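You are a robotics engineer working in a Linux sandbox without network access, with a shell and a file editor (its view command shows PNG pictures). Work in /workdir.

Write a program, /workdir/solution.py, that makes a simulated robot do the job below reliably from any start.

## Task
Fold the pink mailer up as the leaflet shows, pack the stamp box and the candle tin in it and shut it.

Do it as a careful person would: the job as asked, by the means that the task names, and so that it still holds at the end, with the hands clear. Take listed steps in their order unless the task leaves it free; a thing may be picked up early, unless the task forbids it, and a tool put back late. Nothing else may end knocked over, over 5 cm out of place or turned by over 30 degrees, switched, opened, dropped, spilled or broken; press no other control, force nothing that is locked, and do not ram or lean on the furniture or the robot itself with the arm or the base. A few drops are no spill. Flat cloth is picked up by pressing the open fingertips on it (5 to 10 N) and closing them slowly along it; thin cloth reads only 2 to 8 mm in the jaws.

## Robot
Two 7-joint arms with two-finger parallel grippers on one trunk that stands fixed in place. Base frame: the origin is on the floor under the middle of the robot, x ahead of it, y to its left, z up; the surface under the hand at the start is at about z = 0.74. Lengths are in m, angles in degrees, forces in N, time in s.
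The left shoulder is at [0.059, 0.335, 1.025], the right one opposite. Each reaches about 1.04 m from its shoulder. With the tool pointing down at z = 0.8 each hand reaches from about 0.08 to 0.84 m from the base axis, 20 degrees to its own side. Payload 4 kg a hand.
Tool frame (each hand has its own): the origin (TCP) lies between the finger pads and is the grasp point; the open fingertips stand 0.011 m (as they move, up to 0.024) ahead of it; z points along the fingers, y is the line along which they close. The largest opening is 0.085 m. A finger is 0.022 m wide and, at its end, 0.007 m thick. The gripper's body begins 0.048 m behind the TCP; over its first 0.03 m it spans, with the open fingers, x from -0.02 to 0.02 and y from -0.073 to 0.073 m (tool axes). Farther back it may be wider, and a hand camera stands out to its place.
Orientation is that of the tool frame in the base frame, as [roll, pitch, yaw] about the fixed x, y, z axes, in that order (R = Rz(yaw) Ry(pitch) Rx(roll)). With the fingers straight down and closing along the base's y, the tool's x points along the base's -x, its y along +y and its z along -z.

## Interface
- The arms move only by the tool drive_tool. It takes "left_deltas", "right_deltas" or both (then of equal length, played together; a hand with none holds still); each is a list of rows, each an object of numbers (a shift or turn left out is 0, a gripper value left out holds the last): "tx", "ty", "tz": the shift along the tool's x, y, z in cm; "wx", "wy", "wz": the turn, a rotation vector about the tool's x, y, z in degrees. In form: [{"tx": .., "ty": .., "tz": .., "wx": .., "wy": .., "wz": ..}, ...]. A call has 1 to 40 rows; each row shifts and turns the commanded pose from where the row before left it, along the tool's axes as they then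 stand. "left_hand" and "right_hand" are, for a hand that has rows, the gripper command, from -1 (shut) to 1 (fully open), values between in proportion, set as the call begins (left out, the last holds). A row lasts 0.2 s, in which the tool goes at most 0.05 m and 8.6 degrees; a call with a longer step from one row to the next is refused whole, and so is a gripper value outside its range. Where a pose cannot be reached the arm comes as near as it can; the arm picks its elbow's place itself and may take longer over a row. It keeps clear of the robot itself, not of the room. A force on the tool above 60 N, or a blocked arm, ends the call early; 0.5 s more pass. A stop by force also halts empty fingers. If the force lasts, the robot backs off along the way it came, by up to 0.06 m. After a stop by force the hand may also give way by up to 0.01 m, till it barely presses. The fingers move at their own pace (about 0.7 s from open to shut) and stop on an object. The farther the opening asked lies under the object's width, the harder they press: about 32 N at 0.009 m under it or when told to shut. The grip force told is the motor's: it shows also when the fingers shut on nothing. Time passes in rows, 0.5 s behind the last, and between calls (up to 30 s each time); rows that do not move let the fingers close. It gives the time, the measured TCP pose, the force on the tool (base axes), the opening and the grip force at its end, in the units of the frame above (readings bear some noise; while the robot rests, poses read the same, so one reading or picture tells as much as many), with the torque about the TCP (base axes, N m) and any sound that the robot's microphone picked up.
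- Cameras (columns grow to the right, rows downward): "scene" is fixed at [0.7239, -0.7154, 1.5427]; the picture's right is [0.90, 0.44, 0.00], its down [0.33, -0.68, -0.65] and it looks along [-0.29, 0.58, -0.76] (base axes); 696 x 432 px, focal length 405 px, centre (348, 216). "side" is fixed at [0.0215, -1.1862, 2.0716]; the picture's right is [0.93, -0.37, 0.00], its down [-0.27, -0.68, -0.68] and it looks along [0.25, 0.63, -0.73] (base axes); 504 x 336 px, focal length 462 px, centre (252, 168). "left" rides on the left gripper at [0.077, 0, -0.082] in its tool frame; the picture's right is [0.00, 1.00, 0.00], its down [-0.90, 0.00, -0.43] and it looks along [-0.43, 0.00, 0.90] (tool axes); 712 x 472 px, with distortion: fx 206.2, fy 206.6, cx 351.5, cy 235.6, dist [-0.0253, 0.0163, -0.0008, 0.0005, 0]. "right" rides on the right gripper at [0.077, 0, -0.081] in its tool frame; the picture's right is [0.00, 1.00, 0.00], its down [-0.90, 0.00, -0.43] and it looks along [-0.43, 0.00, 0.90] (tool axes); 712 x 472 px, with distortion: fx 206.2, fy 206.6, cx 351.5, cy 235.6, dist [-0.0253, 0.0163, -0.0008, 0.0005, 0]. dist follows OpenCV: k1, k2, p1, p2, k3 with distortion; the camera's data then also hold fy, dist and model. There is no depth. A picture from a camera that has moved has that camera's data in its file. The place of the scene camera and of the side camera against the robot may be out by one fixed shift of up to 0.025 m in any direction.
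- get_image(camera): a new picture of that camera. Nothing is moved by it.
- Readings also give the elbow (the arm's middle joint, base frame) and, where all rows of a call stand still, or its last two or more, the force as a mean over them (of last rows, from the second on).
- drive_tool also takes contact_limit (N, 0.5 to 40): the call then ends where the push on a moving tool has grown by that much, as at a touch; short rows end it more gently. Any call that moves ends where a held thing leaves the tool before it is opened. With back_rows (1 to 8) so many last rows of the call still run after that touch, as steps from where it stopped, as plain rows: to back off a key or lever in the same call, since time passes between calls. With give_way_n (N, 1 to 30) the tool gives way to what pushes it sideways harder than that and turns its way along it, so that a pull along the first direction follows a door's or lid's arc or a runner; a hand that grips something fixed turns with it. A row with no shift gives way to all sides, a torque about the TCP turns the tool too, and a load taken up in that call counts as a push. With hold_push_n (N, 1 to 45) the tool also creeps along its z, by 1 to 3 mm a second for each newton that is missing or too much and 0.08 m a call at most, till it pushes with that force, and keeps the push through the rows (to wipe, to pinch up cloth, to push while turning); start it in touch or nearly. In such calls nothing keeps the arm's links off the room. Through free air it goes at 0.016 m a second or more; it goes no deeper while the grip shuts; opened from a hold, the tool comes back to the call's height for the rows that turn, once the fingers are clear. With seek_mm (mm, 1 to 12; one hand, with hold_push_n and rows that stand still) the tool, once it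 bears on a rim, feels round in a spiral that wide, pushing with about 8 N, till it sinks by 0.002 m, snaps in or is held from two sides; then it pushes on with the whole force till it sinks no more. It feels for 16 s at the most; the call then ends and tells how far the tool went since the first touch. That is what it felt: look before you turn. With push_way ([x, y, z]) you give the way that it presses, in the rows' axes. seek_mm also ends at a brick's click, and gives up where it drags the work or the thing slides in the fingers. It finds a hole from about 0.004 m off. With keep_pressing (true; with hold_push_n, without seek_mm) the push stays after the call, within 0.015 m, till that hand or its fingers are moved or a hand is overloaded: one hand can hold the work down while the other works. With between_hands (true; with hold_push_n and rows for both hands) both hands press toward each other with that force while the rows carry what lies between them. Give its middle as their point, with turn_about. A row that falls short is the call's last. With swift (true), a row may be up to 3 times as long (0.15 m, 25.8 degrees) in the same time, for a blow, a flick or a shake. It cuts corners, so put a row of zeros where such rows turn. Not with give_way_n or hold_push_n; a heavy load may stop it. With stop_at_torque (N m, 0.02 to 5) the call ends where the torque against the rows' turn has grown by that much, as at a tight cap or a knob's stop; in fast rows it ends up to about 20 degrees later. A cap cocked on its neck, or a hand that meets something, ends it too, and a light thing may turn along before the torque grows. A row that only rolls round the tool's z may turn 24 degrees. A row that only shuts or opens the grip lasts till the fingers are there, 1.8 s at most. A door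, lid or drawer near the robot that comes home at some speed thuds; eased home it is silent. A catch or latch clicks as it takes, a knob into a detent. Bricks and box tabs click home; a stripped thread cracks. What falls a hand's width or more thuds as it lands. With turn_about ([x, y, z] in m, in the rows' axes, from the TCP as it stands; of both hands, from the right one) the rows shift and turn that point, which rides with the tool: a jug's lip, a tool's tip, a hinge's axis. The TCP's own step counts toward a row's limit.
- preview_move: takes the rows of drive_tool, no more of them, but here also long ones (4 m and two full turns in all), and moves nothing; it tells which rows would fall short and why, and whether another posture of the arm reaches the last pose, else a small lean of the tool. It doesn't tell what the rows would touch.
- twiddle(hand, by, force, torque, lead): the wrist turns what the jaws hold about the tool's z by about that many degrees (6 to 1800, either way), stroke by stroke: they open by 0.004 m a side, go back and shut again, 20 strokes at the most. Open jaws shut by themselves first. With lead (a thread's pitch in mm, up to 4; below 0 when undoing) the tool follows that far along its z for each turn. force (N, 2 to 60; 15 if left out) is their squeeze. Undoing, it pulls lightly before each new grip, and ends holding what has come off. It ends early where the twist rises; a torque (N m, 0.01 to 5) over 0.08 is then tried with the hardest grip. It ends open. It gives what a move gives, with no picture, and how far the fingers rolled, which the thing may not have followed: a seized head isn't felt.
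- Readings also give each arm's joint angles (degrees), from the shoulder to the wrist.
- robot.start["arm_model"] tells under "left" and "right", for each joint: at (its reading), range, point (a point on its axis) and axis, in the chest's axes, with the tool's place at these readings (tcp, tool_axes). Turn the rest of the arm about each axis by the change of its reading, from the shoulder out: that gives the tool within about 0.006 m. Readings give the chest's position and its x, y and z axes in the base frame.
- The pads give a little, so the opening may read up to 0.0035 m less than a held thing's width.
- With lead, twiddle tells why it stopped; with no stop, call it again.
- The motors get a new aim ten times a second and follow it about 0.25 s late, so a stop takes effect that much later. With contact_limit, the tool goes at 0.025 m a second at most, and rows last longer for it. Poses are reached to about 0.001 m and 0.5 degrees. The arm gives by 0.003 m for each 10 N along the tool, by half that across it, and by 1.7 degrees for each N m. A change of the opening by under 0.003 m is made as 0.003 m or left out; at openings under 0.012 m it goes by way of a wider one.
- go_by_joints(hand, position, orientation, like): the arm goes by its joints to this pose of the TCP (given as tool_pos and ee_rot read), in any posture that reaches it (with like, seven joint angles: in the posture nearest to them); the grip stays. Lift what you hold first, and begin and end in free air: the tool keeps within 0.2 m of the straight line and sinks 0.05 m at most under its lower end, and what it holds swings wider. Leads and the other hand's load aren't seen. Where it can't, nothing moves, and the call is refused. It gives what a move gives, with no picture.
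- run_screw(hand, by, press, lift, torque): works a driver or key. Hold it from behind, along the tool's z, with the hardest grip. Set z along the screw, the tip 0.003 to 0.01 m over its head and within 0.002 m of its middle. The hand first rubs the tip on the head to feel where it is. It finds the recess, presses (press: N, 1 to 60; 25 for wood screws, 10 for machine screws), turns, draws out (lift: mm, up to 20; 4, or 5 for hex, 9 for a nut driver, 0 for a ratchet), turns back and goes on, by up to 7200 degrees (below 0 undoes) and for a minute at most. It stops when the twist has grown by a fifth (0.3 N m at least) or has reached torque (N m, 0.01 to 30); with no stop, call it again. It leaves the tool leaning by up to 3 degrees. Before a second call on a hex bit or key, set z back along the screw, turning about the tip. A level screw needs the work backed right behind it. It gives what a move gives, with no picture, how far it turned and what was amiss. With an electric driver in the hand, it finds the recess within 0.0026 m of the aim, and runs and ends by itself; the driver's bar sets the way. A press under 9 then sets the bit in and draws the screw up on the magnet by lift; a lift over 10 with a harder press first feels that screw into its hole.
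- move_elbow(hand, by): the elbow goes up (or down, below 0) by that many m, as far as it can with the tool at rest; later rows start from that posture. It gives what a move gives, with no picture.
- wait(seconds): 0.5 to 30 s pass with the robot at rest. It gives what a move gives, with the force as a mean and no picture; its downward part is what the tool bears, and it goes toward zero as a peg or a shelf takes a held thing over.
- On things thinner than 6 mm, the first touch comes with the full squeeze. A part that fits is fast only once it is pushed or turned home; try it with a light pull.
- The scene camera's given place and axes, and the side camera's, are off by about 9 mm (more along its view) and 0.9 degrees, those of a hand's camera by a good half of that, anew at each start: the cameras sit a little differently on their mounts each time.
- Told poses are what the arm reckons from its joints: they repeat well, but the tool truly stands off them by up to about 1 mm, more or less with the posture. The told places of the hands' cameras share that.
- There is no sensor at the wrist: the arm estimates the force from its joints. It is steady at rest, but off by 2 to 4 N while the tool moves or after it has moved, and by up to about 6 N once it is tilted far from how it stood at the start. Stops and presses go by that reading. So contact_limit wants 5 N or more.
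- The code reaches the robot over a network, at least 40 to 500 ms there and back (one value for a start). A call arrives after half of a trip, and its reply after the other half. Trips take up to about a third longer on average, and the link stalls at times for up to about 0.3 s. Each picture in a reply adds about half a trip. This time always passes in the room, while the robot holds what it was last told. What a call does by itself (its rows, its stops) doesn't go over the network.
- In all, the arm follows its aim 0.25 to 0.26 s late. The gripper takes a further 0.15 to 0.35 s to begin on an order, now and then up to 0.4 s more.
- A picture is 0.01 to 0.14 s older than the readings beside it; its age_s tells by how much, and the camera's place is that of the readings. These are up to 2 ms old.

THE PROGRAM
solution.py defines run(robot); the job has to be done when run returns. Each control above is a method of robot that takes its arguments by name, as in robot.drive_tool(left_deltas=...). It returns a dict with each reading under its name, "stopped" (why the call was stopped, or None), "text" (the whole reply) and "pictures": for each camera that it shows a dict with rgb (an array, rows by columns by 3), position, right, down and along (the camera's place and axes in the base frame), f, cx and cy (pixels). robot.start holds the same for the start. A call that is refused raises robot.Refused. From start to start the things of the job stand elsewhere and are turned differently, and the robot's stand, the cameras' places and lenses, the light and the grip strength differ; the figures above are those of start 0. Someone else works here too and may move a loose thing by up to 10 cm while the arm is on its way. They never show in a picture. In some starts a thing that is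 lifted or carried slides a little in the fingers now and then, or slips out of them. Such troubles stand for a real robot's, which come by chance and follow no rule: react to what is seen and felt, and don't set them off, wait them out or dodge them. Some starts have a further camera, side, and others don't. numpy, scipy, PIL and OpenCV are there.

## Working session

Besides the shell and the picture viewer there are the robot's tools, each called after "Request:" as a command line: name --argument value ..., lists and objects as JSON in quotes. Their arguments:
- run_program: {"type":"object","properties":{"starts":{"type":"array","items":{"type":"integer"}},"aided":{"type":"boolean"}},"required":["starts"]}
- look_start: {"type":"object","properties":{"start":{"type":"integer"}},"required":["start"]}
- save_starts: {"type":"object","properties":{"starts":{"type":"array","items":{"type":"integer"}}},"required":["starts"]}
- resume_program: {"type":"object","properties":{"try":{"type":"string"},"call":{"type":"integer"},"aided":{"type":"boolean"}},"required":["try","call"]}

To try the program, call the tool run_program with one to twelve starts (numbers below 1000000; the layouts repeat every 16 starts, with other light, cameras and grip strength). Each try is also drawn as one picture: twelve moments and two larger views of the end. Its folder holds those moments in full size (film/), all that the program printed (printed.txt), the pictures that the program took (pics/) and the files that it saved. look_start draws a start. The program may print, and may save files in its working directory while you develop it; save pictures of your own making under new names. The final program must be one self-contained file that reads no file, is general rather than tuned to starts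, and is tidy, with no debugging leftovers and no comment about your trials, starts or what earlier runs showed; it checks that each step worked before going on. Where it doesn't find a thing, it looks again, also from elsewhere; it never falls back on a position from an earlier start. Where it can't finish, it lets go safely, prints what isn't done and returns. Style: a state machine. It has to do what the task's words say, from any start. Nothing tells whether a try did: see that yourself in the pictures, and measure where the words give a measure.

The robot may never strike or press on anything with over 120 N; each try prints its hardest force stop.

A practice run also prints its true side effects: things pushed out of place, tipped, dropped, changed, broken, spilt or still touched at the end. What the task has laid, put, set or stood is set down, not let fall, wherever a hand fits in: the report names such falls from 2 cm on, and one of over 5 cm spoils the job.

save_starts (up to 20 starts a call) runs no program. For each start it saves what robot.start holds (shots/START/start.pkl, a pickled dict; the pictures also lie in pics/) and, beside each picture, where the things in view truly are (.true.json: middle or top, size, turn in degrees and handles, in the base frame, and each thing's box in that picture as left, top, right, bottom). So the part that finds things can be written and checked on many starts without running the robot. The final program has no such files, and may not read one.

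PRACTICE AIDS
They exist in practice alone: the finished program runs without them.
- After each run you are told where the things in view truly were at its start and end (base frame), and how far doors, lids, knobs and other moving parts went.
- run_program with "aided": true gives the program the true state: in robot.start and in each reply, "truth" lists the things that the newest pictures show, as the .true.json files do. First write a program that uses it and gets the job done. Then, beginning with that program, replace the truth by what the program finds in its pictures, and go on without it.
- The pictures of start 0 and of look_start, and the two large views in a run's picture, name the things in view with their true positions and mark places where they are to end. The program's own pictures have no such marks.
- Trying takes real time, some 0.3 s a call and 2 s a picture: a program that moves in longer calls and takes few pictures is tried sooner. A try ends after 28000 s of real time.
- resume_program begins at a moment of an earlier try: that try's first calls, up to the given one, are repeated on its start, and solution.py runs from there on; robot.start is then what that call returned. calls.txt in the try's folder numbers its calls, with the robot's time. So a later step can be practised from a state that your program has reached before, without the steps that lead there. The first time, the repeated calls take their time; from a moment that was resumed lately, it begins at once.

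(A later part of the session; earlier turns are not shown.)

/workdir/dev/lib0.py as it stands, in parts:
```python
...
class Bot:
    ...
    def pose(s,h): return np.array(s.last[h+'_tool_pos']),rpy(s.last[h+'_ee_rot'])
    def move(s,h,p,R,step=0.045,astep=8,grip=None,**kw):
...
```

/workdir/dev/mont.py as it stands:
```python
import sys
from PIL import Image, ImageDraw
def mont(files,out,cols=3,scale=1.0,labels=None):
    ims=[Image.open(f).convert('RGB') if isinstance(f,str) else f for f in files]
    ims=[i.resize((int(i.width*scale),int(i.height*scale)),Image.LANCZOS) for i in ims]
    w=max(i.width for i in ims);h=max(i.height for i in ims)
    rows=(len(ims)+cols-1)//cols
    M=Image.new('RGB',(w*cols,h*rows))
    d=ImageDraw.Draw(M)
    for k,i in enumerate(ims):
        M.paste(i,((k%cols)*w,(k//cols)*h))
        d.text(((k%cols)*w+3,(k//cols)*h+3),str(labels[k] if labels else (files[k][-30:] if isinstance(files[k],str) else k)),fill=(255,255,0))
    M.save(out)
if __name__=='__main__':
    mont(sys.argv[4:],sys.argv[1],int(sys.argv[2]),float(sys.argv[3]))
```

Request:
run_program --starts '[0]' --aided true

```text
start 0: the program ran to its end; ended at 23 s after 24 calls; force stops 0; side effects: none; picture: runs/002_start0/film.png
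truly, at the start (base frame, m): pink mailer middle [0.541, -0.041, 0.741], turned -126.0 degrees; stamp box middle [0.538, -0.492, 0.751], turned 23.0 degrees; pink mailer inside top [0.544, -0.044, 0.743], turned -126.0 degrees; candle tin middle [0.422, 0.251, 0.753], turned 154.0 degrees; pink mailer left front ear middle [0.541, 0.098, 0.741], turned to -0.0 degrees (shut 90.0, open 0.0); pink mailer right lid wing middle [0.611, -0.223, 0.741], turned to 0.0 degrees (shut 90.0, open 0.0); pink mailer right back ear middle [0.54, -0.18, 0.741], turned to 0.0 degrees (shut 90.0, open 0.0); pink mailer right inner wall middle [0.426, -0.198, 0.741], turned to -0.0 degrees (shut 90.0, open 0.0); pink mailer right wall top middle [0.446, -0.17, 0.741], turned to -0.0 degrees (shut 90.0, open 0.0); pink mailer left wall top middle [0.635, 0.088, 0.741], turned to -0.0 degrees (shut 90.0, open 0.0); pink mailer left inner wall middle [0.655, 0.115, 0.741], turned to -0.0 degrees (shut 90.0, open 0.0); pink mailer left outer wall middle [0.614, 0.06, 0.741], turned to -0.0 degrees (shut 90.0, open 0.0); pink mailer right outer wall middle [0.467, -0.142, 0.741], turned to -0.0 degrees (shut 90.0, open 0.0); pink mailer front wall middle [0.474, 0.007, 0.741], turned to 0.0 degrees (shut 90.0, open 0.0); pink mailer lid middle [0.673, -0.138, 0.741], turned to -0.0 degrees (shut 90.0, open 0.0); pink mailer left back ear middle [0.673, 0.001, 0.741], turned to 0.0 degrees (shut 90.0, open 0.0)
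truly, at the end (base frame, m): pink mailer middle [0.541, -0.041, 0.741], turned -126.0 degrees; stamp box middle [0.538, -0.492, 0.751], turned 23.0 degrees; pink mailer inside top [0.544, -0.044, 0.743], turned -126.0 degrees; candle tin middle [0.422, 0.251, 0.753], turned 154.0 degrees; pink mailer right outer wall middle [0.467, -0.142, 0.741], turned to -0.0 degrees (shut 90.0, open 0.0); pink mailer right wall top middle [0.446, -0.17, 0.741], turned to -0.0 degrees (shut 90.0, open 0.0); pink mailer right back ear middle [0.54, -0.18, 0.741], turned to 0.0 degrees (shut 90.0, open 0.0); pink mailer right inner wall middle [0.426, -0.198, 0.741], turned to -0.0 degrees (shut 90.0, open 0.0); pink mailer right front ear middle [0.408, -0.084, 0.741], turned to -0.0 degrees (shut 90.0, open 0.0); pink mailer back wall middle [0.608, -0.09, 0.741], turned to -0.0 degrees (shut 90.0, open 0.0); pink mailer right lid wing middle [0.611, -0.223, 0.741], turned to 0.0 degrees (shut 90.0, open 0.0); pink mailer front wall middle [0.474, 0.007, 0.741], turned to 0.0 degrees (shut 90.0, open 0.0); pink mailer lid middle [0.673, -0.138, 0.741], turned to -0.0 degrees (shut 90.0, open 0.0); pink mailer left back ear middle [0.673, 0.001, 0.741], turned to 0.0 degrees (shut 90.0, open 0.0); pink mailer tuck flap middle [0.736, -0.184, 0.741], turned to -0.0 degrees (shut 90.0, open 0.0); pink mailer left outer wall middle [0.614, 0.06, 0.741], turned to -0.0 degrees (shut 90.0, open 0.0)
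truly, parts that move: pink mailer left front ear turns from 90 (shut) to 0 (open) degrees: -0 at the start, -0 to -0 on the way, -0 at the end; pink mailer right lid wing turns from 90 (shut) to 0 (open) degrees: 0 at the start, 0 to 0 on the way, 0 at the end; pink mailer right back ear turns from 90 (shut) to 0 (open) degrees: 0 at the start, 0 to 0 on the way, 0 at the end; pink mailer right inner wall turns from 90 (shut) to 0 (open) degrees: -0 at the start, -0 to -0 on the way, -0 at the end; pink mailer right wall top turns from 90 (shut) to 0 (open) degrees: -0 at the start, -0 to -0 on the way, -0 at the end; pink mailer left wall top turns from 90 (shut) to 0 (open) degrees: -0 at the start, -0 to -0 on the way, -0 at the end; pink mailer left inner wall turns from 90 (shut) to 0 (open) degrees: -0 at the start, -0 to -0 on the way, -0 at the end; pink mailer left outer wall turns from 90 (shut) to 0 (open) degrees: -0 at the start, -0 to -0 on the way, -0 at the end
time: 4.4
left_tool_pos: [0.4502, 0.3498, 1.0497]
left_ee_rot: [-180.0, 0.0, 179.9]
left_ft_force: [0.9, -0.9, 0.1]
left_torque: [0.03, 0.06, -0.04]
left_width: 0.0852
left_grip_force: 0.1
left_joint angles: [-40.4, 18.0, -50.0, 91.2, 14.0, 77.4, 168.7]
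left_elbow: [0.1499, 0.4168, 1.4269]
right_tool_pos: [0.5498, -0.0613, 1.0011]
right_ee_rot: [180.0, 0.0, -180.0]
right_ft_force: [3.5, -1.4, -1.0]
right_torque: [0.18, 0.47, 0.01]
right_width: 0.0852
right_grip_force: 0.0
right_joint angles: [60.2, 53.1, 81.0, 65.2, -53.0, 97.9, -175.3]
right_elbow: [0.2388, -0.0397, 1.2718]
right joints allow a turn about the tool's z of: [0.0, -360.0]
chest position: [0.0001, 0.0, 1.0249]
chest axes: [[1.0, 0.0, 0.0], [0.0, 1.0, 0.0], [0.0, 0.0, 1.0]] dict_keys(['stopped', 'text', 'time', 'left_tool_pos', 'left_ee_rot', 'left_ft_force', 'left_torque', 'left_width', 'left_grip_force', 'left_joint angles', 'left_elbow', 'right_tool_pos', 'right_ee_rot', 'right_ft_force', 'right_torque', 'right_width', 'right_grip_force', 'right_joint angles', 'right_elbow', "right joints allow a turn about the tool's z of", 'chest position', 'chest axes', 'truth', 'pictures']) dict_keys([])
dict_keys(['stopped', 'text', 'taken', 'truth', 'pictures']) taken
[0.6603, -0.0581, 0.9491] None
[0.6909, -0.0106, 0.9598] None
[0.7199, -0.1303, 0.9708] None
[0.7203, -0.1304, 0.8891] None
[0.7202, -0.0264, 0.8894] None
```

```bash
cd /workdir; ls runs/002_start0 runs/002_start0/pics; cat runs/002_start0/calls.txt | cut -c1-200; python3 dev/mont.py dev/m.png 2 1.3 $(ls runs/002_start0/pics/*right.png | head -7 | tail -6)
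```

```text
runs/002_start0:
calls.txt
film
film.png
pics
printed.txt
solution.py

runs/002_start0/pics:
000_left.json
000_left.png
000_right.json
000_right.png
000_scene.json
000_scene.png
000_side.json
000_side.png
003_right.json
003_right.png
006_right.json
006_right.png
008_right.json
008_right.png
010_right.json
010_right.png
012_right.json
012_right.png
015_right.json
015_right.png
018_right.json
018_right.png
020_right.json
020_right.png
023_right.json
023_right.png
025_right.json
025_right.png
027_right.json
027_right.png
1 1.6 s drive_tool
2 4.4 s drive_tool
3 4.5 s get_image
4 6.8 s drive_tool
5 6.9 s get_image
6 8.5 s drive_tool
7 8.6 s get_image
8 9.9 s drive_tool
9 10.0 s get_image
10 11.1 s drive_tool
11 11.2 s get_image
12 13.3 s drive_tool
13 13.4 s get_image
14 15.1 s drive_tool
15 17.1 s drive_tool
16 17.2 s get_image
17 18.1 s drive_tool
18 18.2 s get_image
19 19.9 s drive_tool
20 20.0 s get_image
21 21.3 s drive_tool
22 21.4 s get_image
23 22.3 s drive_tool
24 22.4 s get_image
```

View /workdir/dev/m.png

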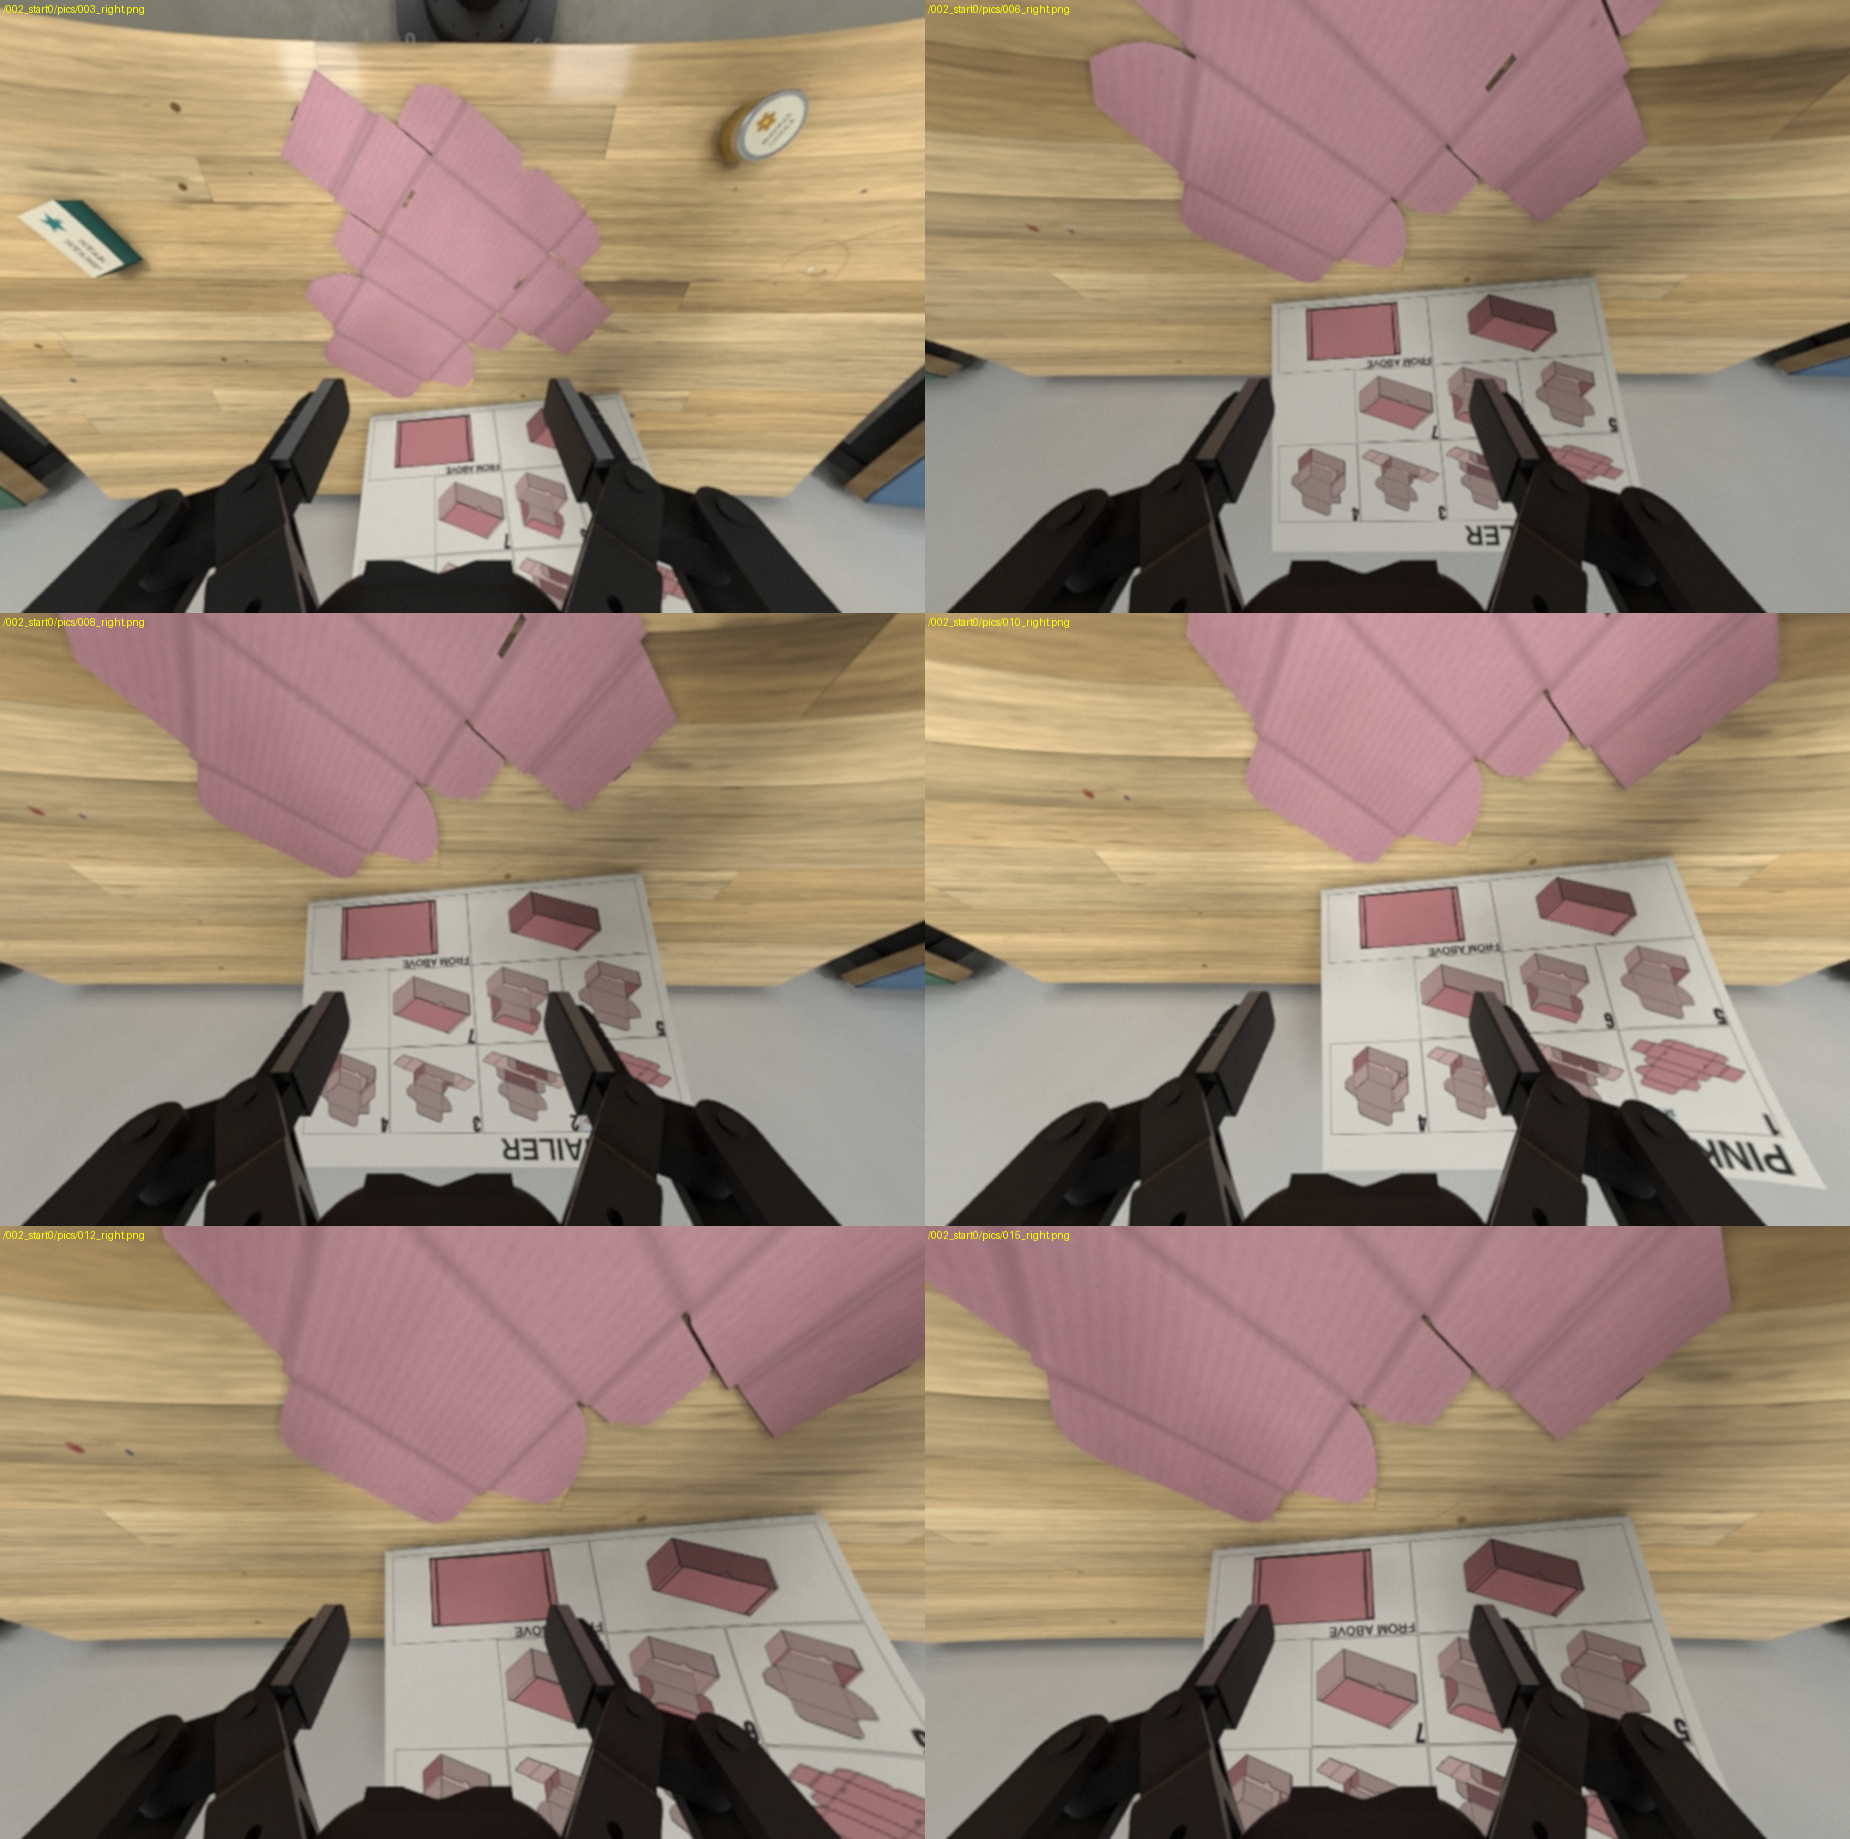

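```bash
cd /workdir; cat > dev/cam.py <<'E'
import numpy as np, cv2, json
from PIL import Image
def load(f):
    c=json.load(open(f.replace('.png','.json')))
    c={k:(np.array(v) if isinstance(v,list) else v) for k,v in c.items()}
    c['rgb']=np.array(Image.open(f).convert('RGB')); return c
def KD(c): return np.array([[c['f'],0,c['cx']],[0,c.get('fy',c['f']),c['cy']],[0,0,1.]]),np.array(c.get('dist',np.zeros(5)),float)
def Rc(c): return np.array([c['right'],c['down'],c['along']])
def ray(c,uv):
    K,D=KD(c); n=cv2.undistortPoints(np.array(uv,float).reshape(-1,1,2),K,D).reshape(-1,2)
    return np.c_[n,np.ones(len(n))]@Rc(c)
def onz(c,uv,z):
    r=ray(c,uv); return c['position']+r*((z-c['position'][2])/r[:,2])[:,None]
def proj(c,P):
    K,D=KD(c); q=(np.array(P,float).reshape(-1,3)-c['position'])@Rc(c).T
    x=q[:,0]/q[:,2];y=q[:,1]/q[:,2];r2=x*x+y*y
    k=1+D[0]*r2+D[1]*r2*r2+D[4]*r2**3
    xd=x*k+2*D[2]*x*y+D[3]*(r2+2*x*x); yd=y*k+D[2]*(r2+2*y*y)+2*D[3]*x*y
    uv=np.c_[K[0,0]*xd+K[0,2],K[1,1]*yd+K[1,2]]
    uv[q[:,2]<=0]=-1e4
    return uv
def rect(c,o,u,v,ur,vr,res):
    us=np.arange(ur[0],ur[1],res); vs=np.arange(vr[1],vr[0],-res)
    U,V=np.meshgrid(us,vs); P=np.array(o)+U[...,None]*np.array(u)+V[...,None]*np.array(v)
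    uv=proj(c,P).reshape(U.shape+(2,)).astype(np.float32)
    return cv2.remap(c['rgb'],uv[...,0],uv[...,1],cv2.INTER_CUBIC)
E
python3 - <<'E'
import sys; sys.path.insert(0,'dev')
from cam import *
c=load('runs/002_start0/pics/006_right.png')
print(onz(c,np.array([[1272-925,303],[1596-925,278]])/1.3,0.742))
a=load('runs/002_start0/pics/006_right.png');b=load('runs/002_start0/pics/010_right.png')
def tri(a,ua,b,ub):
    ra=ray(a,ua)[0];rb=ray(b,ub)[0]
    t=np.linalg.lstsq(np.c_[ra,-rb],b['position']-a['position'],rcond=None)[0]
    return a['position']+t[0]*ra,b['position']+t[1]*rb
print(tri(a,np.array([1272-925,550])/1.3,b,np.array([1323-925,1170-613])/1.3))
print(tri(a,np.array([1272-925,303])/1.3,b,np.array([1322-925,890-613])/1.3))
E
```

```text
[[ 0.84809061 -0.2143228   0.742     ]
 [ 0.79933165  0.22197042  0.742     ]]
(array([ 0.98280782, -0.1880593 ,  1.01150493]), array([ 0.98286874, -0.18776079,  1.01210442]))
(array([ 0.83599786, -0.20783821,  0.7522744 ]), array([ 0.83726826, -0.20650855,  0.75293043]))
```

```bash
cd /workdir; cat dev/lib0.py > solution.py; cat >> solution.py <<'E'
def run(robot):
    b=Bot(robot)
    o=np.array([0.848,-0.214,0.742]); u=np.array([-0.048,0.436,0]); u/=np.linalg.norm(u)
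    v=np.array([0.983,-0.188,1.011])-o; v-=u*(u@v); v/=np.linalg.norm(v)
    z=np.cross(u,v); z*=np.sign(z[0])
    R=np.c_[-v,np.cross(z,-v),z]
    for h,us in [('right',[0.07,0.17]),('left',[0.37,0.27])]:
        p0,R0=b.pose(h)
        for uu,vv in [(us[0],0.27),(us[1],0.27),(us[1],0.19),(us[0],0.19)]:
            r=b.move(h,o+u*uu+v*vv-z*0.035,R)
            print(r[h+'_tool_pos'],r['stopped'])
            robot.get_image(camera=h)
        b.move(h,p0,R0)
E
```

```text
(no output)
```

Request:
run_program --starts '[0]'

```text
start 0: the program ran to its end; ended at 27 s after 18 calls; force stops 0; side effects: none; picture: runs/003_start0/film.png
truly, at the start (base frame, m): pink mailer middle [0.541, -0.041, 0.741], turned -126.0 degrees; stamp box middle [0.538, -0.492, 0.751], turned 23.0 degrees; pink mailer inside top [0.544, -0.044, 0.743], turned -126.0 degrees; candle tin middle [0.422, 0.251, 0.753], turned 154.0 degrees; pink mailer left front ear middle [0.541, 0.098, 0.741], turned to -0.0 degrees (shut 90.0, open 0.0); pink mailer right lid wing middle [0.611, -0.223, 0.741], turned to 0.0 degrees (shut 90.0, open 0.0); pink mailer right back ear middle [0.54, -0.18, 0.741], turned to 0.0 degrees (shut 90.0, open 0.0); pink mailer right inner wall middle [0.426, -0.198, 0.741], turned to -0.0 degrees (shut 90.0, open 0.0); pink mailer right wall top middle [0.446, -0.17, 0.741], turned to -0.0 degrees (shut 90.0, open 0.0); pink mailer left wall top middle [0.635, 0.088, 0.741], turned to -0.0 degrees (shut 90.0, open 0.0); pink mailer left inner wall middle [0.655, 0.115, 0.741], turned to -0.0 degrees (shut 90.0, open 0.0); pink mailer left outer wall middle [0.614, 0.06, 0.741], turned to -0.0 degrees (shut 90.0, open 0.0); pink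 mailer right outer wall middle [0.467, -0.142, 0.741], turned to -0.0 degrees (shut 90.0, open 0.0); pink mailer front wall middle [0.474, 0.007, 0.741], turned to 0.0 degrees (shut 90.0, open 0.0); pink mailer lid middle [0.673, -0.138, 0.741], turned to -0.0 degrees (shut 90.0, open 0.0); pink mailer left back ear middle [0.673, 0.001, 0.741], turned to 0.0 degrees (shut 90.0, open 0.0)
truly, at the end (base frame, m): pink mailer middle [0.541, -0.041, 0.741], turned -126.0 degrees; stamp box middle [0.538, -0.492, 0.751], turned 23.0 degrees; pink mailer inside top [0.544, -0.044, 0.743], turned -126.0 degrees; candle tin middle [0.422, 0.251, 0.753], turned 154.0 degrees; pink mailer left front ear middle [0.541, 0.098, 0.741], turned to -0.0 degrees (shut 90.0, open 0.0); pink mailer right lid wing middle [0.611, -0.223, 0.741], turned to 0.0 degrees (shut 90.0, open 0.0); pink mailer right back ear middle [0.54, -0.18, 0.741], turned to 0.0 degrees (shut 90.0, open 0.0); pink mailer right inner wall middle [0.426, -0.198, 0.741], turned to -0.0 degrees (shut 90.0, open 0.0); pink mailer right wall top middle [0.446, -0.17, 0.741], turned to -0.0 degrees (shut 90.0, open 0.0); pink mailer left wall top middle [0.635, 0.088, 0.741], turned to -0.0 degrees (shut 90.0, open 0.0); pink mailer left inner wall middle [0.655, 0.115, 0.741], turned to -0.0 degrees (shut 90.0, open 0.0); pink mailer left outer wall middle [0.614, 0.06, 0.741], turned to -0.0 degrees (shut 90.0, open 0.0); pink mailer right outer wall middle [0.467, -0.142, 0.741], turned to -0.0 degrees (shut 90.0, open 0.0); pink mailer front wall middle [0.474, 0.007, 0.741], turned to 0.0 degrees (shut 90.0, open 0.0); pink mailer lid middle [0.673, -0.138, 0.741], turned to -0.0 degrees (shut 90.0, open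 0.0); pink mailer left back ear middle [0.673, 0.001, 0.741], turned to 0.0 degrees (shut 90.0, open 0.0)
truly, parts that move: pink mailer left front ear turns from 90 (shut) to 0 (open) degrees: -0 at the start, -0 to -0 on the way, -0 at the end; pink mailer right lid wing turns from 90 (shut) to 0 (open) degrees: 0 at the start, 0 to 0 on the way, 0 at the end; pink mailer right back ear turns from 90 (shut) to 0 (open) degrees: 0 at the start, 0 to 0 on the way, 0 at the end; pink mailer right inner wall turns from 90 (shut) to 0 (open) degrees: -0 at the start, -0 to -0 on the way, -0 at the end; pink mailer right wall top turns from 90 (shut) to 0 (open) degrees: -0 at the start, -0 to -0 on the way, -0 at the end; pink mailer left wall top turns from 90 (shut) to 0 (open) degrees: -0 at the start, -0 to -0 on the way, -0 at the end; pink mailer left inner wall turns from 90 (shut) to 0 (open) degrees: -0 at the start, -0 to -0 on the way, -0 at the end; pink mailer left outer wall turns from 90 (shut) to 0 (open) degrees: -0 at the start, -0 to -0 on the way, -0 at the end
[0.9315, -0.1357, 0.9989] None
[0.9205, -0.0333, 0.9976] None
[0.8844, -0.0402, 0.9282] None
[0.8948, -0.136, 0.9254] None
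[0.8988, 0.1638, 0.9987] None
[0.9092, 0.0662, 0.9989] None
[0.8727, 0.059, 0.9269] None
[0.8619, 0.1592, 0.9267] None
```

```bash
cd /workdir; python3 - <<'E'
import sys,glob; sys.path.insert(0,'dev')
from cam import *; from mont import mont
o=np.array([0.848,-0.214,0.742]); u=np.array([-0.048,0.436,0]); u/=np.linalg.norm(u)
v=np.array([0.983,-0.188,1.011])-o; v-=u*(u@v); v/=np.linalg.norm(v)
fs=[f for f in sorted(glob.glob('runs/003_start0/pics/*.png')) if '000_' not in f]
U=[.07,.17,.17,.07,.37,.27,.27,.37];V=[.27,.27,.19,.19]*2
ims=[Image.fromarray(rect(load(f),o+u*a+v*b,-u,v,(-.06,.06),(-.1,0.01),0.00028)) for f,a,b in zip(fs,U,V)]
mont([ims[k] for k in (4,5,1,0,7,6,2,3)],'dev/m.png',4)
E
```

```text
(no output)
```

View /workdir/dev/m.png

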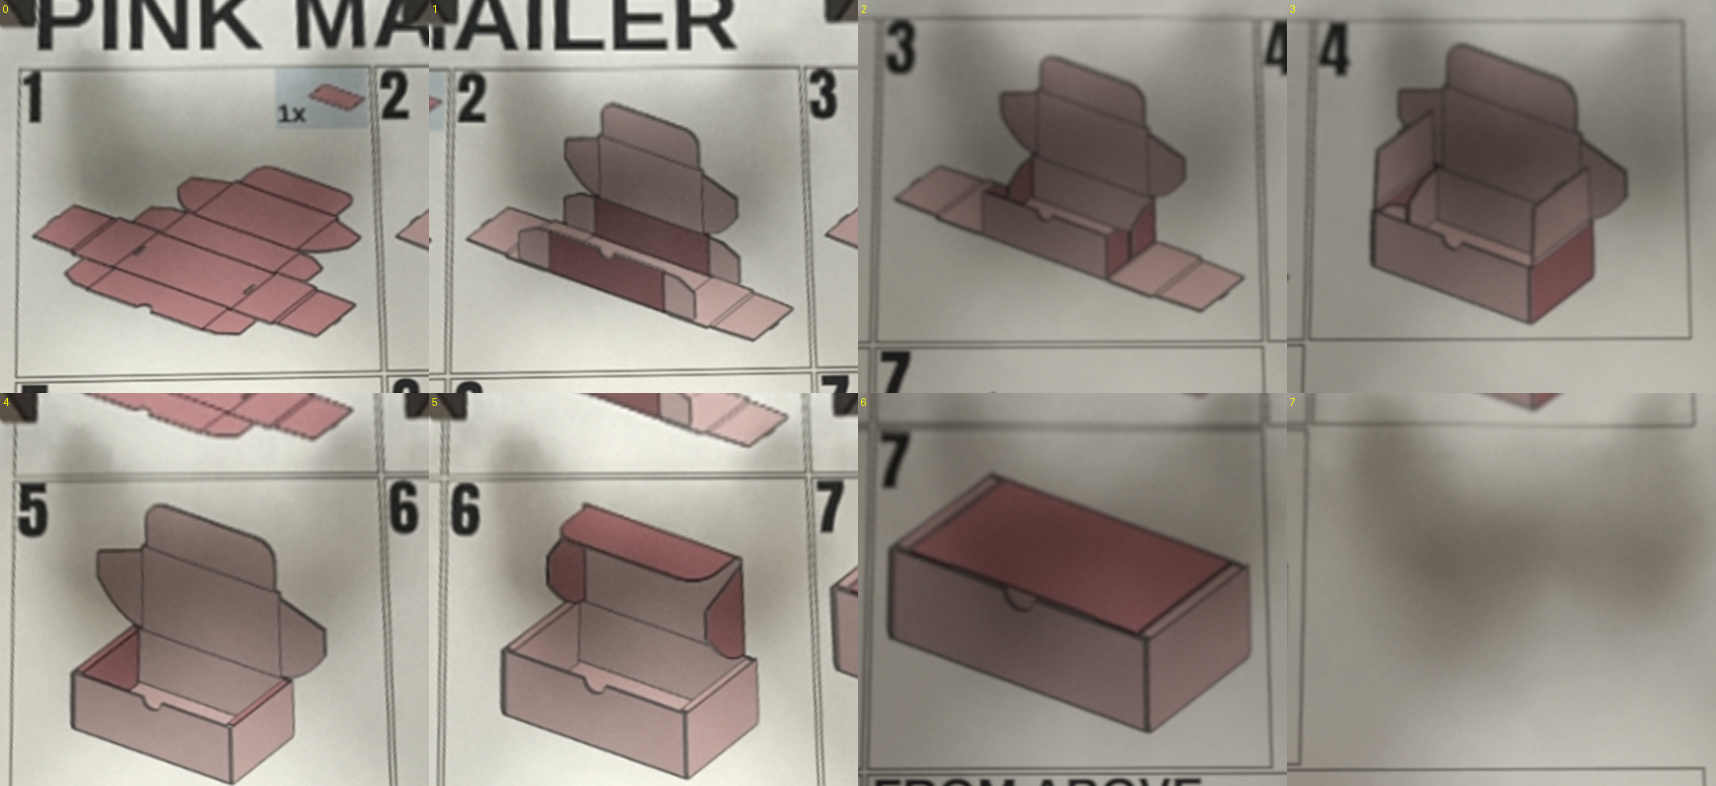

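```bash
cd /workdir; python3 - <<'E'
import sys,glob,json; sys.path.insert(0,'dev')
from cam import *; from mont import mont
from collections import defaultdict
D=defaultdict(list)
for s in range(16):
    T={}
    for f in glob.glob(f'shots/{s}/pics/*.true.json'):
        for t in json.load(open(f))['things']: T[t['name']]=t
    m=T['pink mailer']; 
    # refine yaw from the centres
    a=np.radians(m['yaw'])
    if 'pink mailer left inner wall' in T and 'pink mailer right inner wall' in T:
        d=np.array(T['pink mailer right inner wall']['centre'])-T['pink mailer left inner wall']['centre']; a=np.arctan2(d[1],d[0])
    R=np.array([[np.cos(a),-np.sin(a),0],[np.sin(a),np.cos(a),0],[0,0,1]])
    for n,t in T.items():
        for k in ('centre','pivot','top'):
            if k in t and 'mailer' in n: D[n,k].append((np.array(t[k])-m['centre'])@R)
        if 'handles' in t: D[n,'handles'].append((np.array(t['handles'][0])-m['centre'])@R)
for k in sorted(D): print(k,len(D[k]),(np.mean(D[k],0)*1000).round(1)[:2])
a=np.radians(-126.1);u=np.array([np.cos(a),np.sin(a),0]);v=np.array([-np.sin(a),np.cos(a),0])
fs=sorted(glob.glob('runs/002_start0/pics/*right.png'))[-5:]
im=rect(load(fs[0]),[0.541,-0.041,0.743],u,v,(-.23,.23),(-.13,0.28),0.0004)
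for x in range(-200,201,50):
    px=int((x+230)/.4); cv2.line(im,(px,0),(px,8),(0,0,255)); cv2.putText(im,str(x),(px,20),0,.4,(0,0,255))
for y in range(-100,251,50):
    px=int((280-y)/.4); cv2.line(im,(0,px),(8,px),(0,0,255)); cv2.putText(im,str(y),(10,px),0,.4,(0,0,255))
Image.fromarray(im).save('dev/m.png')
E
```

```text
('pink mailer', 'centre') 16 [0. 0.]
('pink mailer back wall', 'centre') 14 [-0.2 83.3]
('pink mailer back wall', 'pivot') 14 [ 0.  51.6]
('pink mailer front wall', 'centre') 15 [  0.1 -82.8]
('pink mailer front wall', 'pivot') 15 [  0.1 -51.5]
('pink mailer inside', 'top') 16 [0.1 4.2]
('pink mailer left back ear', 'centre') 13 [-112.6   81.4]
('pink mailer left back ear', 'handles') 13 [-129.6   77.6]
('pink mailer left back ear', 'pivot') 13 [-89.9  83.6]
('pink mailer left front ear', 'centre') 12 [-112.5  -81.6]
('pink mailer left front ear', 'handles') 12 [-129.1  -77.9]
('pink mailer left front ear', 'pivot') 12 [-89.7 -83.9]
('pink mailer left inner wall', 'centre') 9 [-193.5   -0.2]
('pink mailer left inner wall', 'handles') 9 [-2.171e+02 -1.000e-01]
('pink mailer left inner wall', 'pivot') 9 [-163.     0.2]
('pink mailer left lid wing', 'centre') 13 [-105.2  164.3]
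('pink mailer left lid wing', 'handles') 13 [-128.4  173.9]
('pink mailer left lid wing', 'pivot') 13 [-82.3 162.8]
('pink mailer left outer wall', 'centre') 10 [-124.8   -0. ]
('pink mailer left outer wall', 'pivot') 10 [-93.2  -0.1]
('pink mailer left wall top', 'centre') 9 [-1.598e+02  1.000e-01]
('pink mailer left wall top', 'pivot') 9 [-1.562e+02 -1.000e-01]
('pink mailer lid', 'centre') 16 [ -0.3 164.5]
('pink mailer lid', 'pivot') 16 [-1.000e-01  1.144e+02]
('pink mailer right back ear', 'centre') 13 [112.4  81.9]
('pink mailer right back ear', 'handles') 13 [129.3  78.1]
('pink mailer right back ear', 'pivot') 13 [90.  83.9]
('pink mailer right front ear', 'centre') 9 [112.6 -81.1]
('pink mailer right front ear', 'handles') 9 [129.7 -77.4]
('pink mailer right front ear', 'pivot') 9 [ 90.4 -83.5]
('pink mailer right inner wall', 'centre') 11 [194.    0.6]
('pink mailer right inner wall', 'handles') 11 [217.5   0.7]
('pink mailer right inner wall', 'pivot') 11 [163.3   0.4]
('pink mailer right lid wing', 'centre') 13 [104.9 164.4]
('pink mailer right lid wing', 'handles') 13 [127.8 174.2]
('pink mailer right lid wing', 'pivot') 13 [ 81.7 163. ]
('pink mailer right outer wall', 'centre') 10 [125.2   0.3]
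('pink mailer right outer wall', 'pivot') 10 [93.4  0.3]
('pink mailer right wall top', 'centre') 11 [160.    0.3]
('pink mailer right wall top', 'pivot') 11 [156.4   0.3]
('pink mailer tuck flap', 'centre') 12 [ -0.5 242.2]
('pink mailer tuck flap', 'handles') 12 [ -0.5 262.3]
('pink mailer tuck flap', 'pivot') 12 [ -0.5 214.2]
```

View /workdir/dev/m.png

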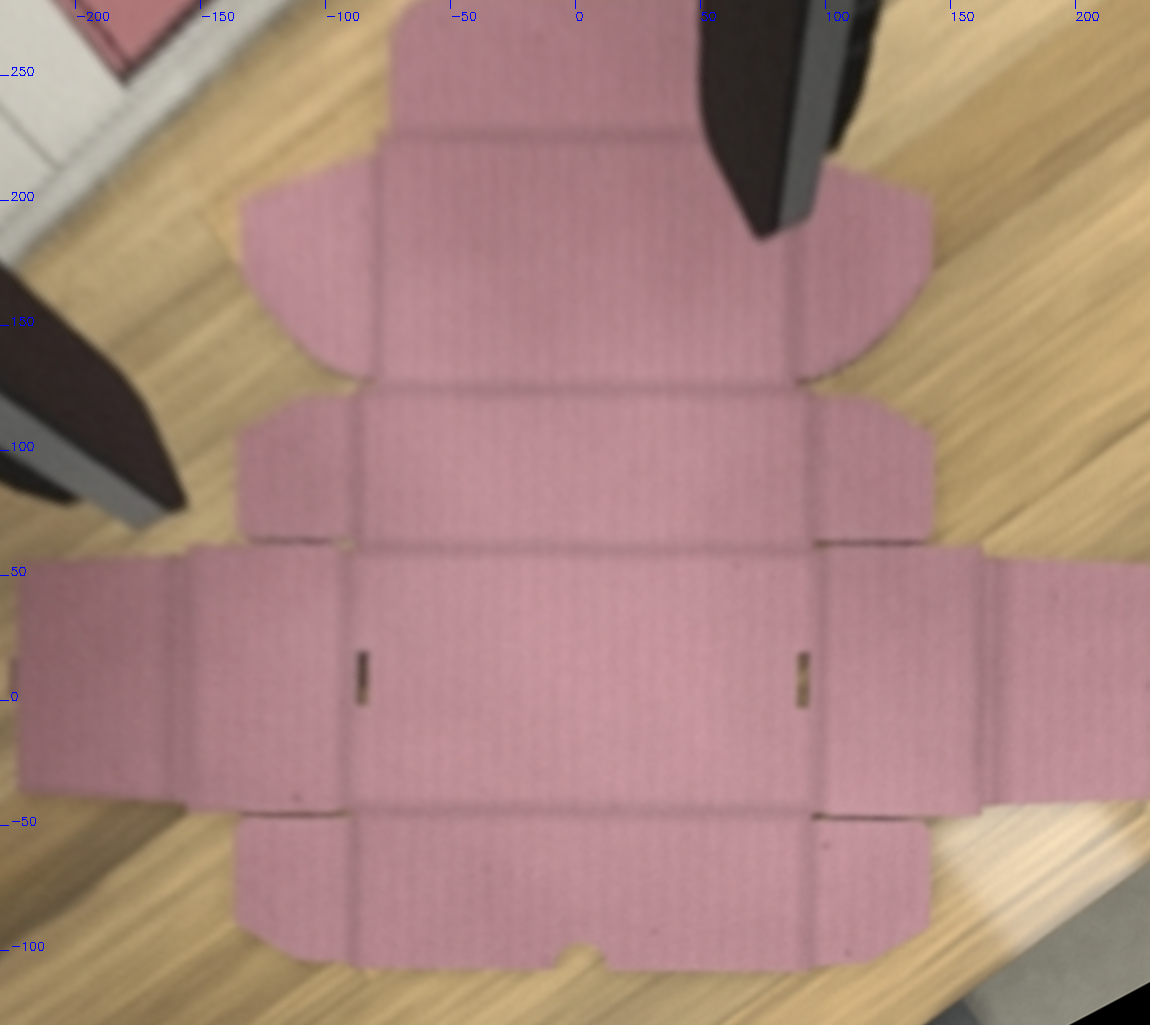

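```bash
cd /workdir
cat > dev/lib1.py <<'E'
import numpy as np, cv2, time, pickle
from scipy.spatial.transform import Rotation as Rot
np.set_printoptions(precision=1,suppress=True,linewidth=200)
def rpy(a): return Rot.from_euler('xyz',a,degrees=True).as_matrix()
def Rz(a): return Rot.from_euler('z',a,degrees=True).as_matrix()
def Ry(a): return Rot.from_euler('y',a,degrees=True).as_matrix()
def Rx(a): return Rot.from_euler('x',a,degrees=True).as_matrix()
DOWN=np.diag([-1.,1,-1])
def row(p0,R0,p1,R1):
    d=R0.T@(p1-p0)*100; w=Rot.from_matrix(R0.T@R1).as_rotvec(degrees=True)
    return dict(tx=float(d[0]),ty=float(d[1]),tz=float(d[2]),wx=float(w[0]),wy=float(w[1]),wz=float(w[2]))
def tip_ahead(w):
    y=0.037-(0.085-w)/2
    return 0.011+np.sqrt(0.0575**2-y*y)-0.044
SHORT={'front wall':'F','back wall':'B','lid':'Lid','tuck flap':'T','left front ear':'lfe','right front ear':'rfe','left back ear':'lbe','right back ear':'rbe','left outer wall':'lo','right outer wall':'ro','left wall top':'lt','right wall top':'rt','left inner wall':'li','right inner wall':'ri','left lid wing':'lw','right lid wing':'rw'}
class Bot:
    def __init__(s,robot):
        s.r=robot; s.last=robot.start; s.cmd={}; s.open={}; s.n=0
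        for h in ('left','right'):
            s.cmd[h]=s.pose(h); s.open[h]=s.last[h+'_width']
        s.T={}
        s.note(robot.start)
    def note(s,r):
        s.seen={t['name']:t for t in r.get('truth',[])}
        s.T.update(s.seen)
    def pose(s,h): return np.array(s.last[h+'_tool_pos']),rpy(s.last[h+'_ee_rot'])
    def frame(s):
        m=s.T['pink mailer']; s.o=np.array([m['centre'][0],m['centre'][1],0.74]); s.yaw=m['yaw']; s.M=Rz(m['yaw'])
    def W(s,p): return s.o+s.M@np.array(p,float)/1000
    def tip(s,h):
        p,R=s.pose(h); return (p+R[:,2]*tip_ahead(s.open[h])-s.o)@s.M*1000
    def drive(s,**k):
        s.last=s.r.drive_tool(**k); s.note(s.last); s.n+=1; return s.last
    def go(s,left=None,right=None,step=45,astep=8,lw=None,rw=None,**kw):
        """left/right: lists of (tip in mailer mm, R in mailer frame)"""
        paths={h:v for h,v in (('left',left),('right',right)) if v}
        ex={}
        for h,w in (('left',lw),('right',rw)):
            if w is not None:
                s.open[h]=w/1000; ex[h+'_hand']=float(np.clip(w/85*2-1,-1,1))
        rows={h:[] for h in paths}; cur={h:s.cmd[h] for h in paths}
        for k in range(max(len(v) for v in paths.values())):
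            tg={};n=1
            for h,v in paths.items():
                p,R=v[min(k,len(v)-1)]; R=s.M@R; a=tip_ahead(s.open[h]); p=s.W(p)
                p0=cur[h][0]+cur[h][1][:,2]*a
                w=Rot.from_matrix(cur[h][1].T@R).as_rotvec(); tg[h]=(p0,p,cur[h][1],w,a)
                n=max(n,int(np.ceil(max(np.linalg.norm(p-p0)*1000/step,np.degrees(np.linalg.norm(w))/astep)-1e-6)))
            for h,(p0,p,R0,w,a) in tg.items():
                for i in range(1,n+1):
                    R=R0@Rot.from_rotvec(w*i/n).as_matrix(); q=p0+(p-p0)*i/n-R[:,2]*a
                    rows[h].append(row(*cur[h],q,R)); cur[h]=(q,R)
        N=len(next(iter(rows.values())))
        for i in range(0,N,40):
            r=s.drive(**{h+'_deltas':v[i:i+40] for h,v in rows.items()},**ex,**kw)
            if r['stopped']: break
        for h in paths:
            s.cmd[h]=cur[h]
            e=np.linalg.norm(cur[h][0]-s.pose(h)[0]); ea=np.degrees(Rot.from_matrix(cur[h][1].T@s.pose(h)[1]).magnitude())
            if r['stopped'] or 'hold_push_n' in kw or e>0.012 or ea>4:
                s.cmd[h]=s.pose(h)
                if not r['stopped'] and 'hold_push_n' not in kw: print('SHORT',h,round(e*1000,1),round(ea,1),r[h+'_joint angles'])
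        if r['stopped'] and 'contact_limit' not in kw: print('STOP',r['stopped'])
        ex=[l for l in r['text'].split('\n') if 'sound' in l or 'heard' in l]
        if ex: print(ex)
        return r
    def force(s,h): return np.array(s.last[h+'_ft_force'])@s.M
    def st(s,tag,*hs):
        print(tag,*[f'{h[0]}: {s.tip(h)} F{s.force(h)}' for h in hs])
    def look(s,*cams,tag=''):
        A={}
        for c in cams or ('scene',):
            r=s.r.get_image(camera=c); s.note(r); A.update(s.seen)
        m=s.T['pink mailer']
        print(tag,'|',' '.join(f"{v}={A['pink mailer '+k]['now']:.0f}" for k,v in SHORT.items() if 'pink mailer '+k in A and abs(A['pink mailer '+k]['now'])>0.9),'| at',(np.array(m['centre'])-s.o)@s.M*1000,m['yaw'],m['tilt'])
        return r
def tool(cam,lx=0,ly=0):
    """cam: heading (mailer frame) of the tool's +x (camera side); the wrist leans towards +X by lx and +Y by ly degrees"""
    return Ry(lx)@Rx(-ly)@Rz(cam+180)@DOWN
E
cat dev/lib1.py > solution.py; cat >> solution.py <<'E'
def run(robot):
    b=Bot(robot); b.frame()
    # camera heading -90 in mailer frame = towards the front wall
    R=tool(-90,0,0)
    b.go(right=[((0,20,200),R),((0,20,15),R)],rw=80)
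    b.st('above','right')
    r=b.go(right=[((0,20,-5),R)],contact_limit=6,step=2); b.st('touch','right'); print(r['text'])
    r=b.drive(right_deltas=[{}]*3); b.st('zero','right')
    r=b.drive(right_deltas=[{'tz':0.2},{},{}]); b.st('+2','right')
    r=b.drive(right_deltas=[{}]*3); b.st('zero','right')
    b.cmd['right']=b.pose('right')
    z=b.tip('right')[2]
    b.go(right=[((-70,20+40,z),Rz(16)@R)],step=10,astep=3); b.st('moved','right')
    b.look('scene','right')
    b.go(right=[((-70,60,60),Rz(16)@R)])
    b.look('scene')
E
```

```text
(no output)
```

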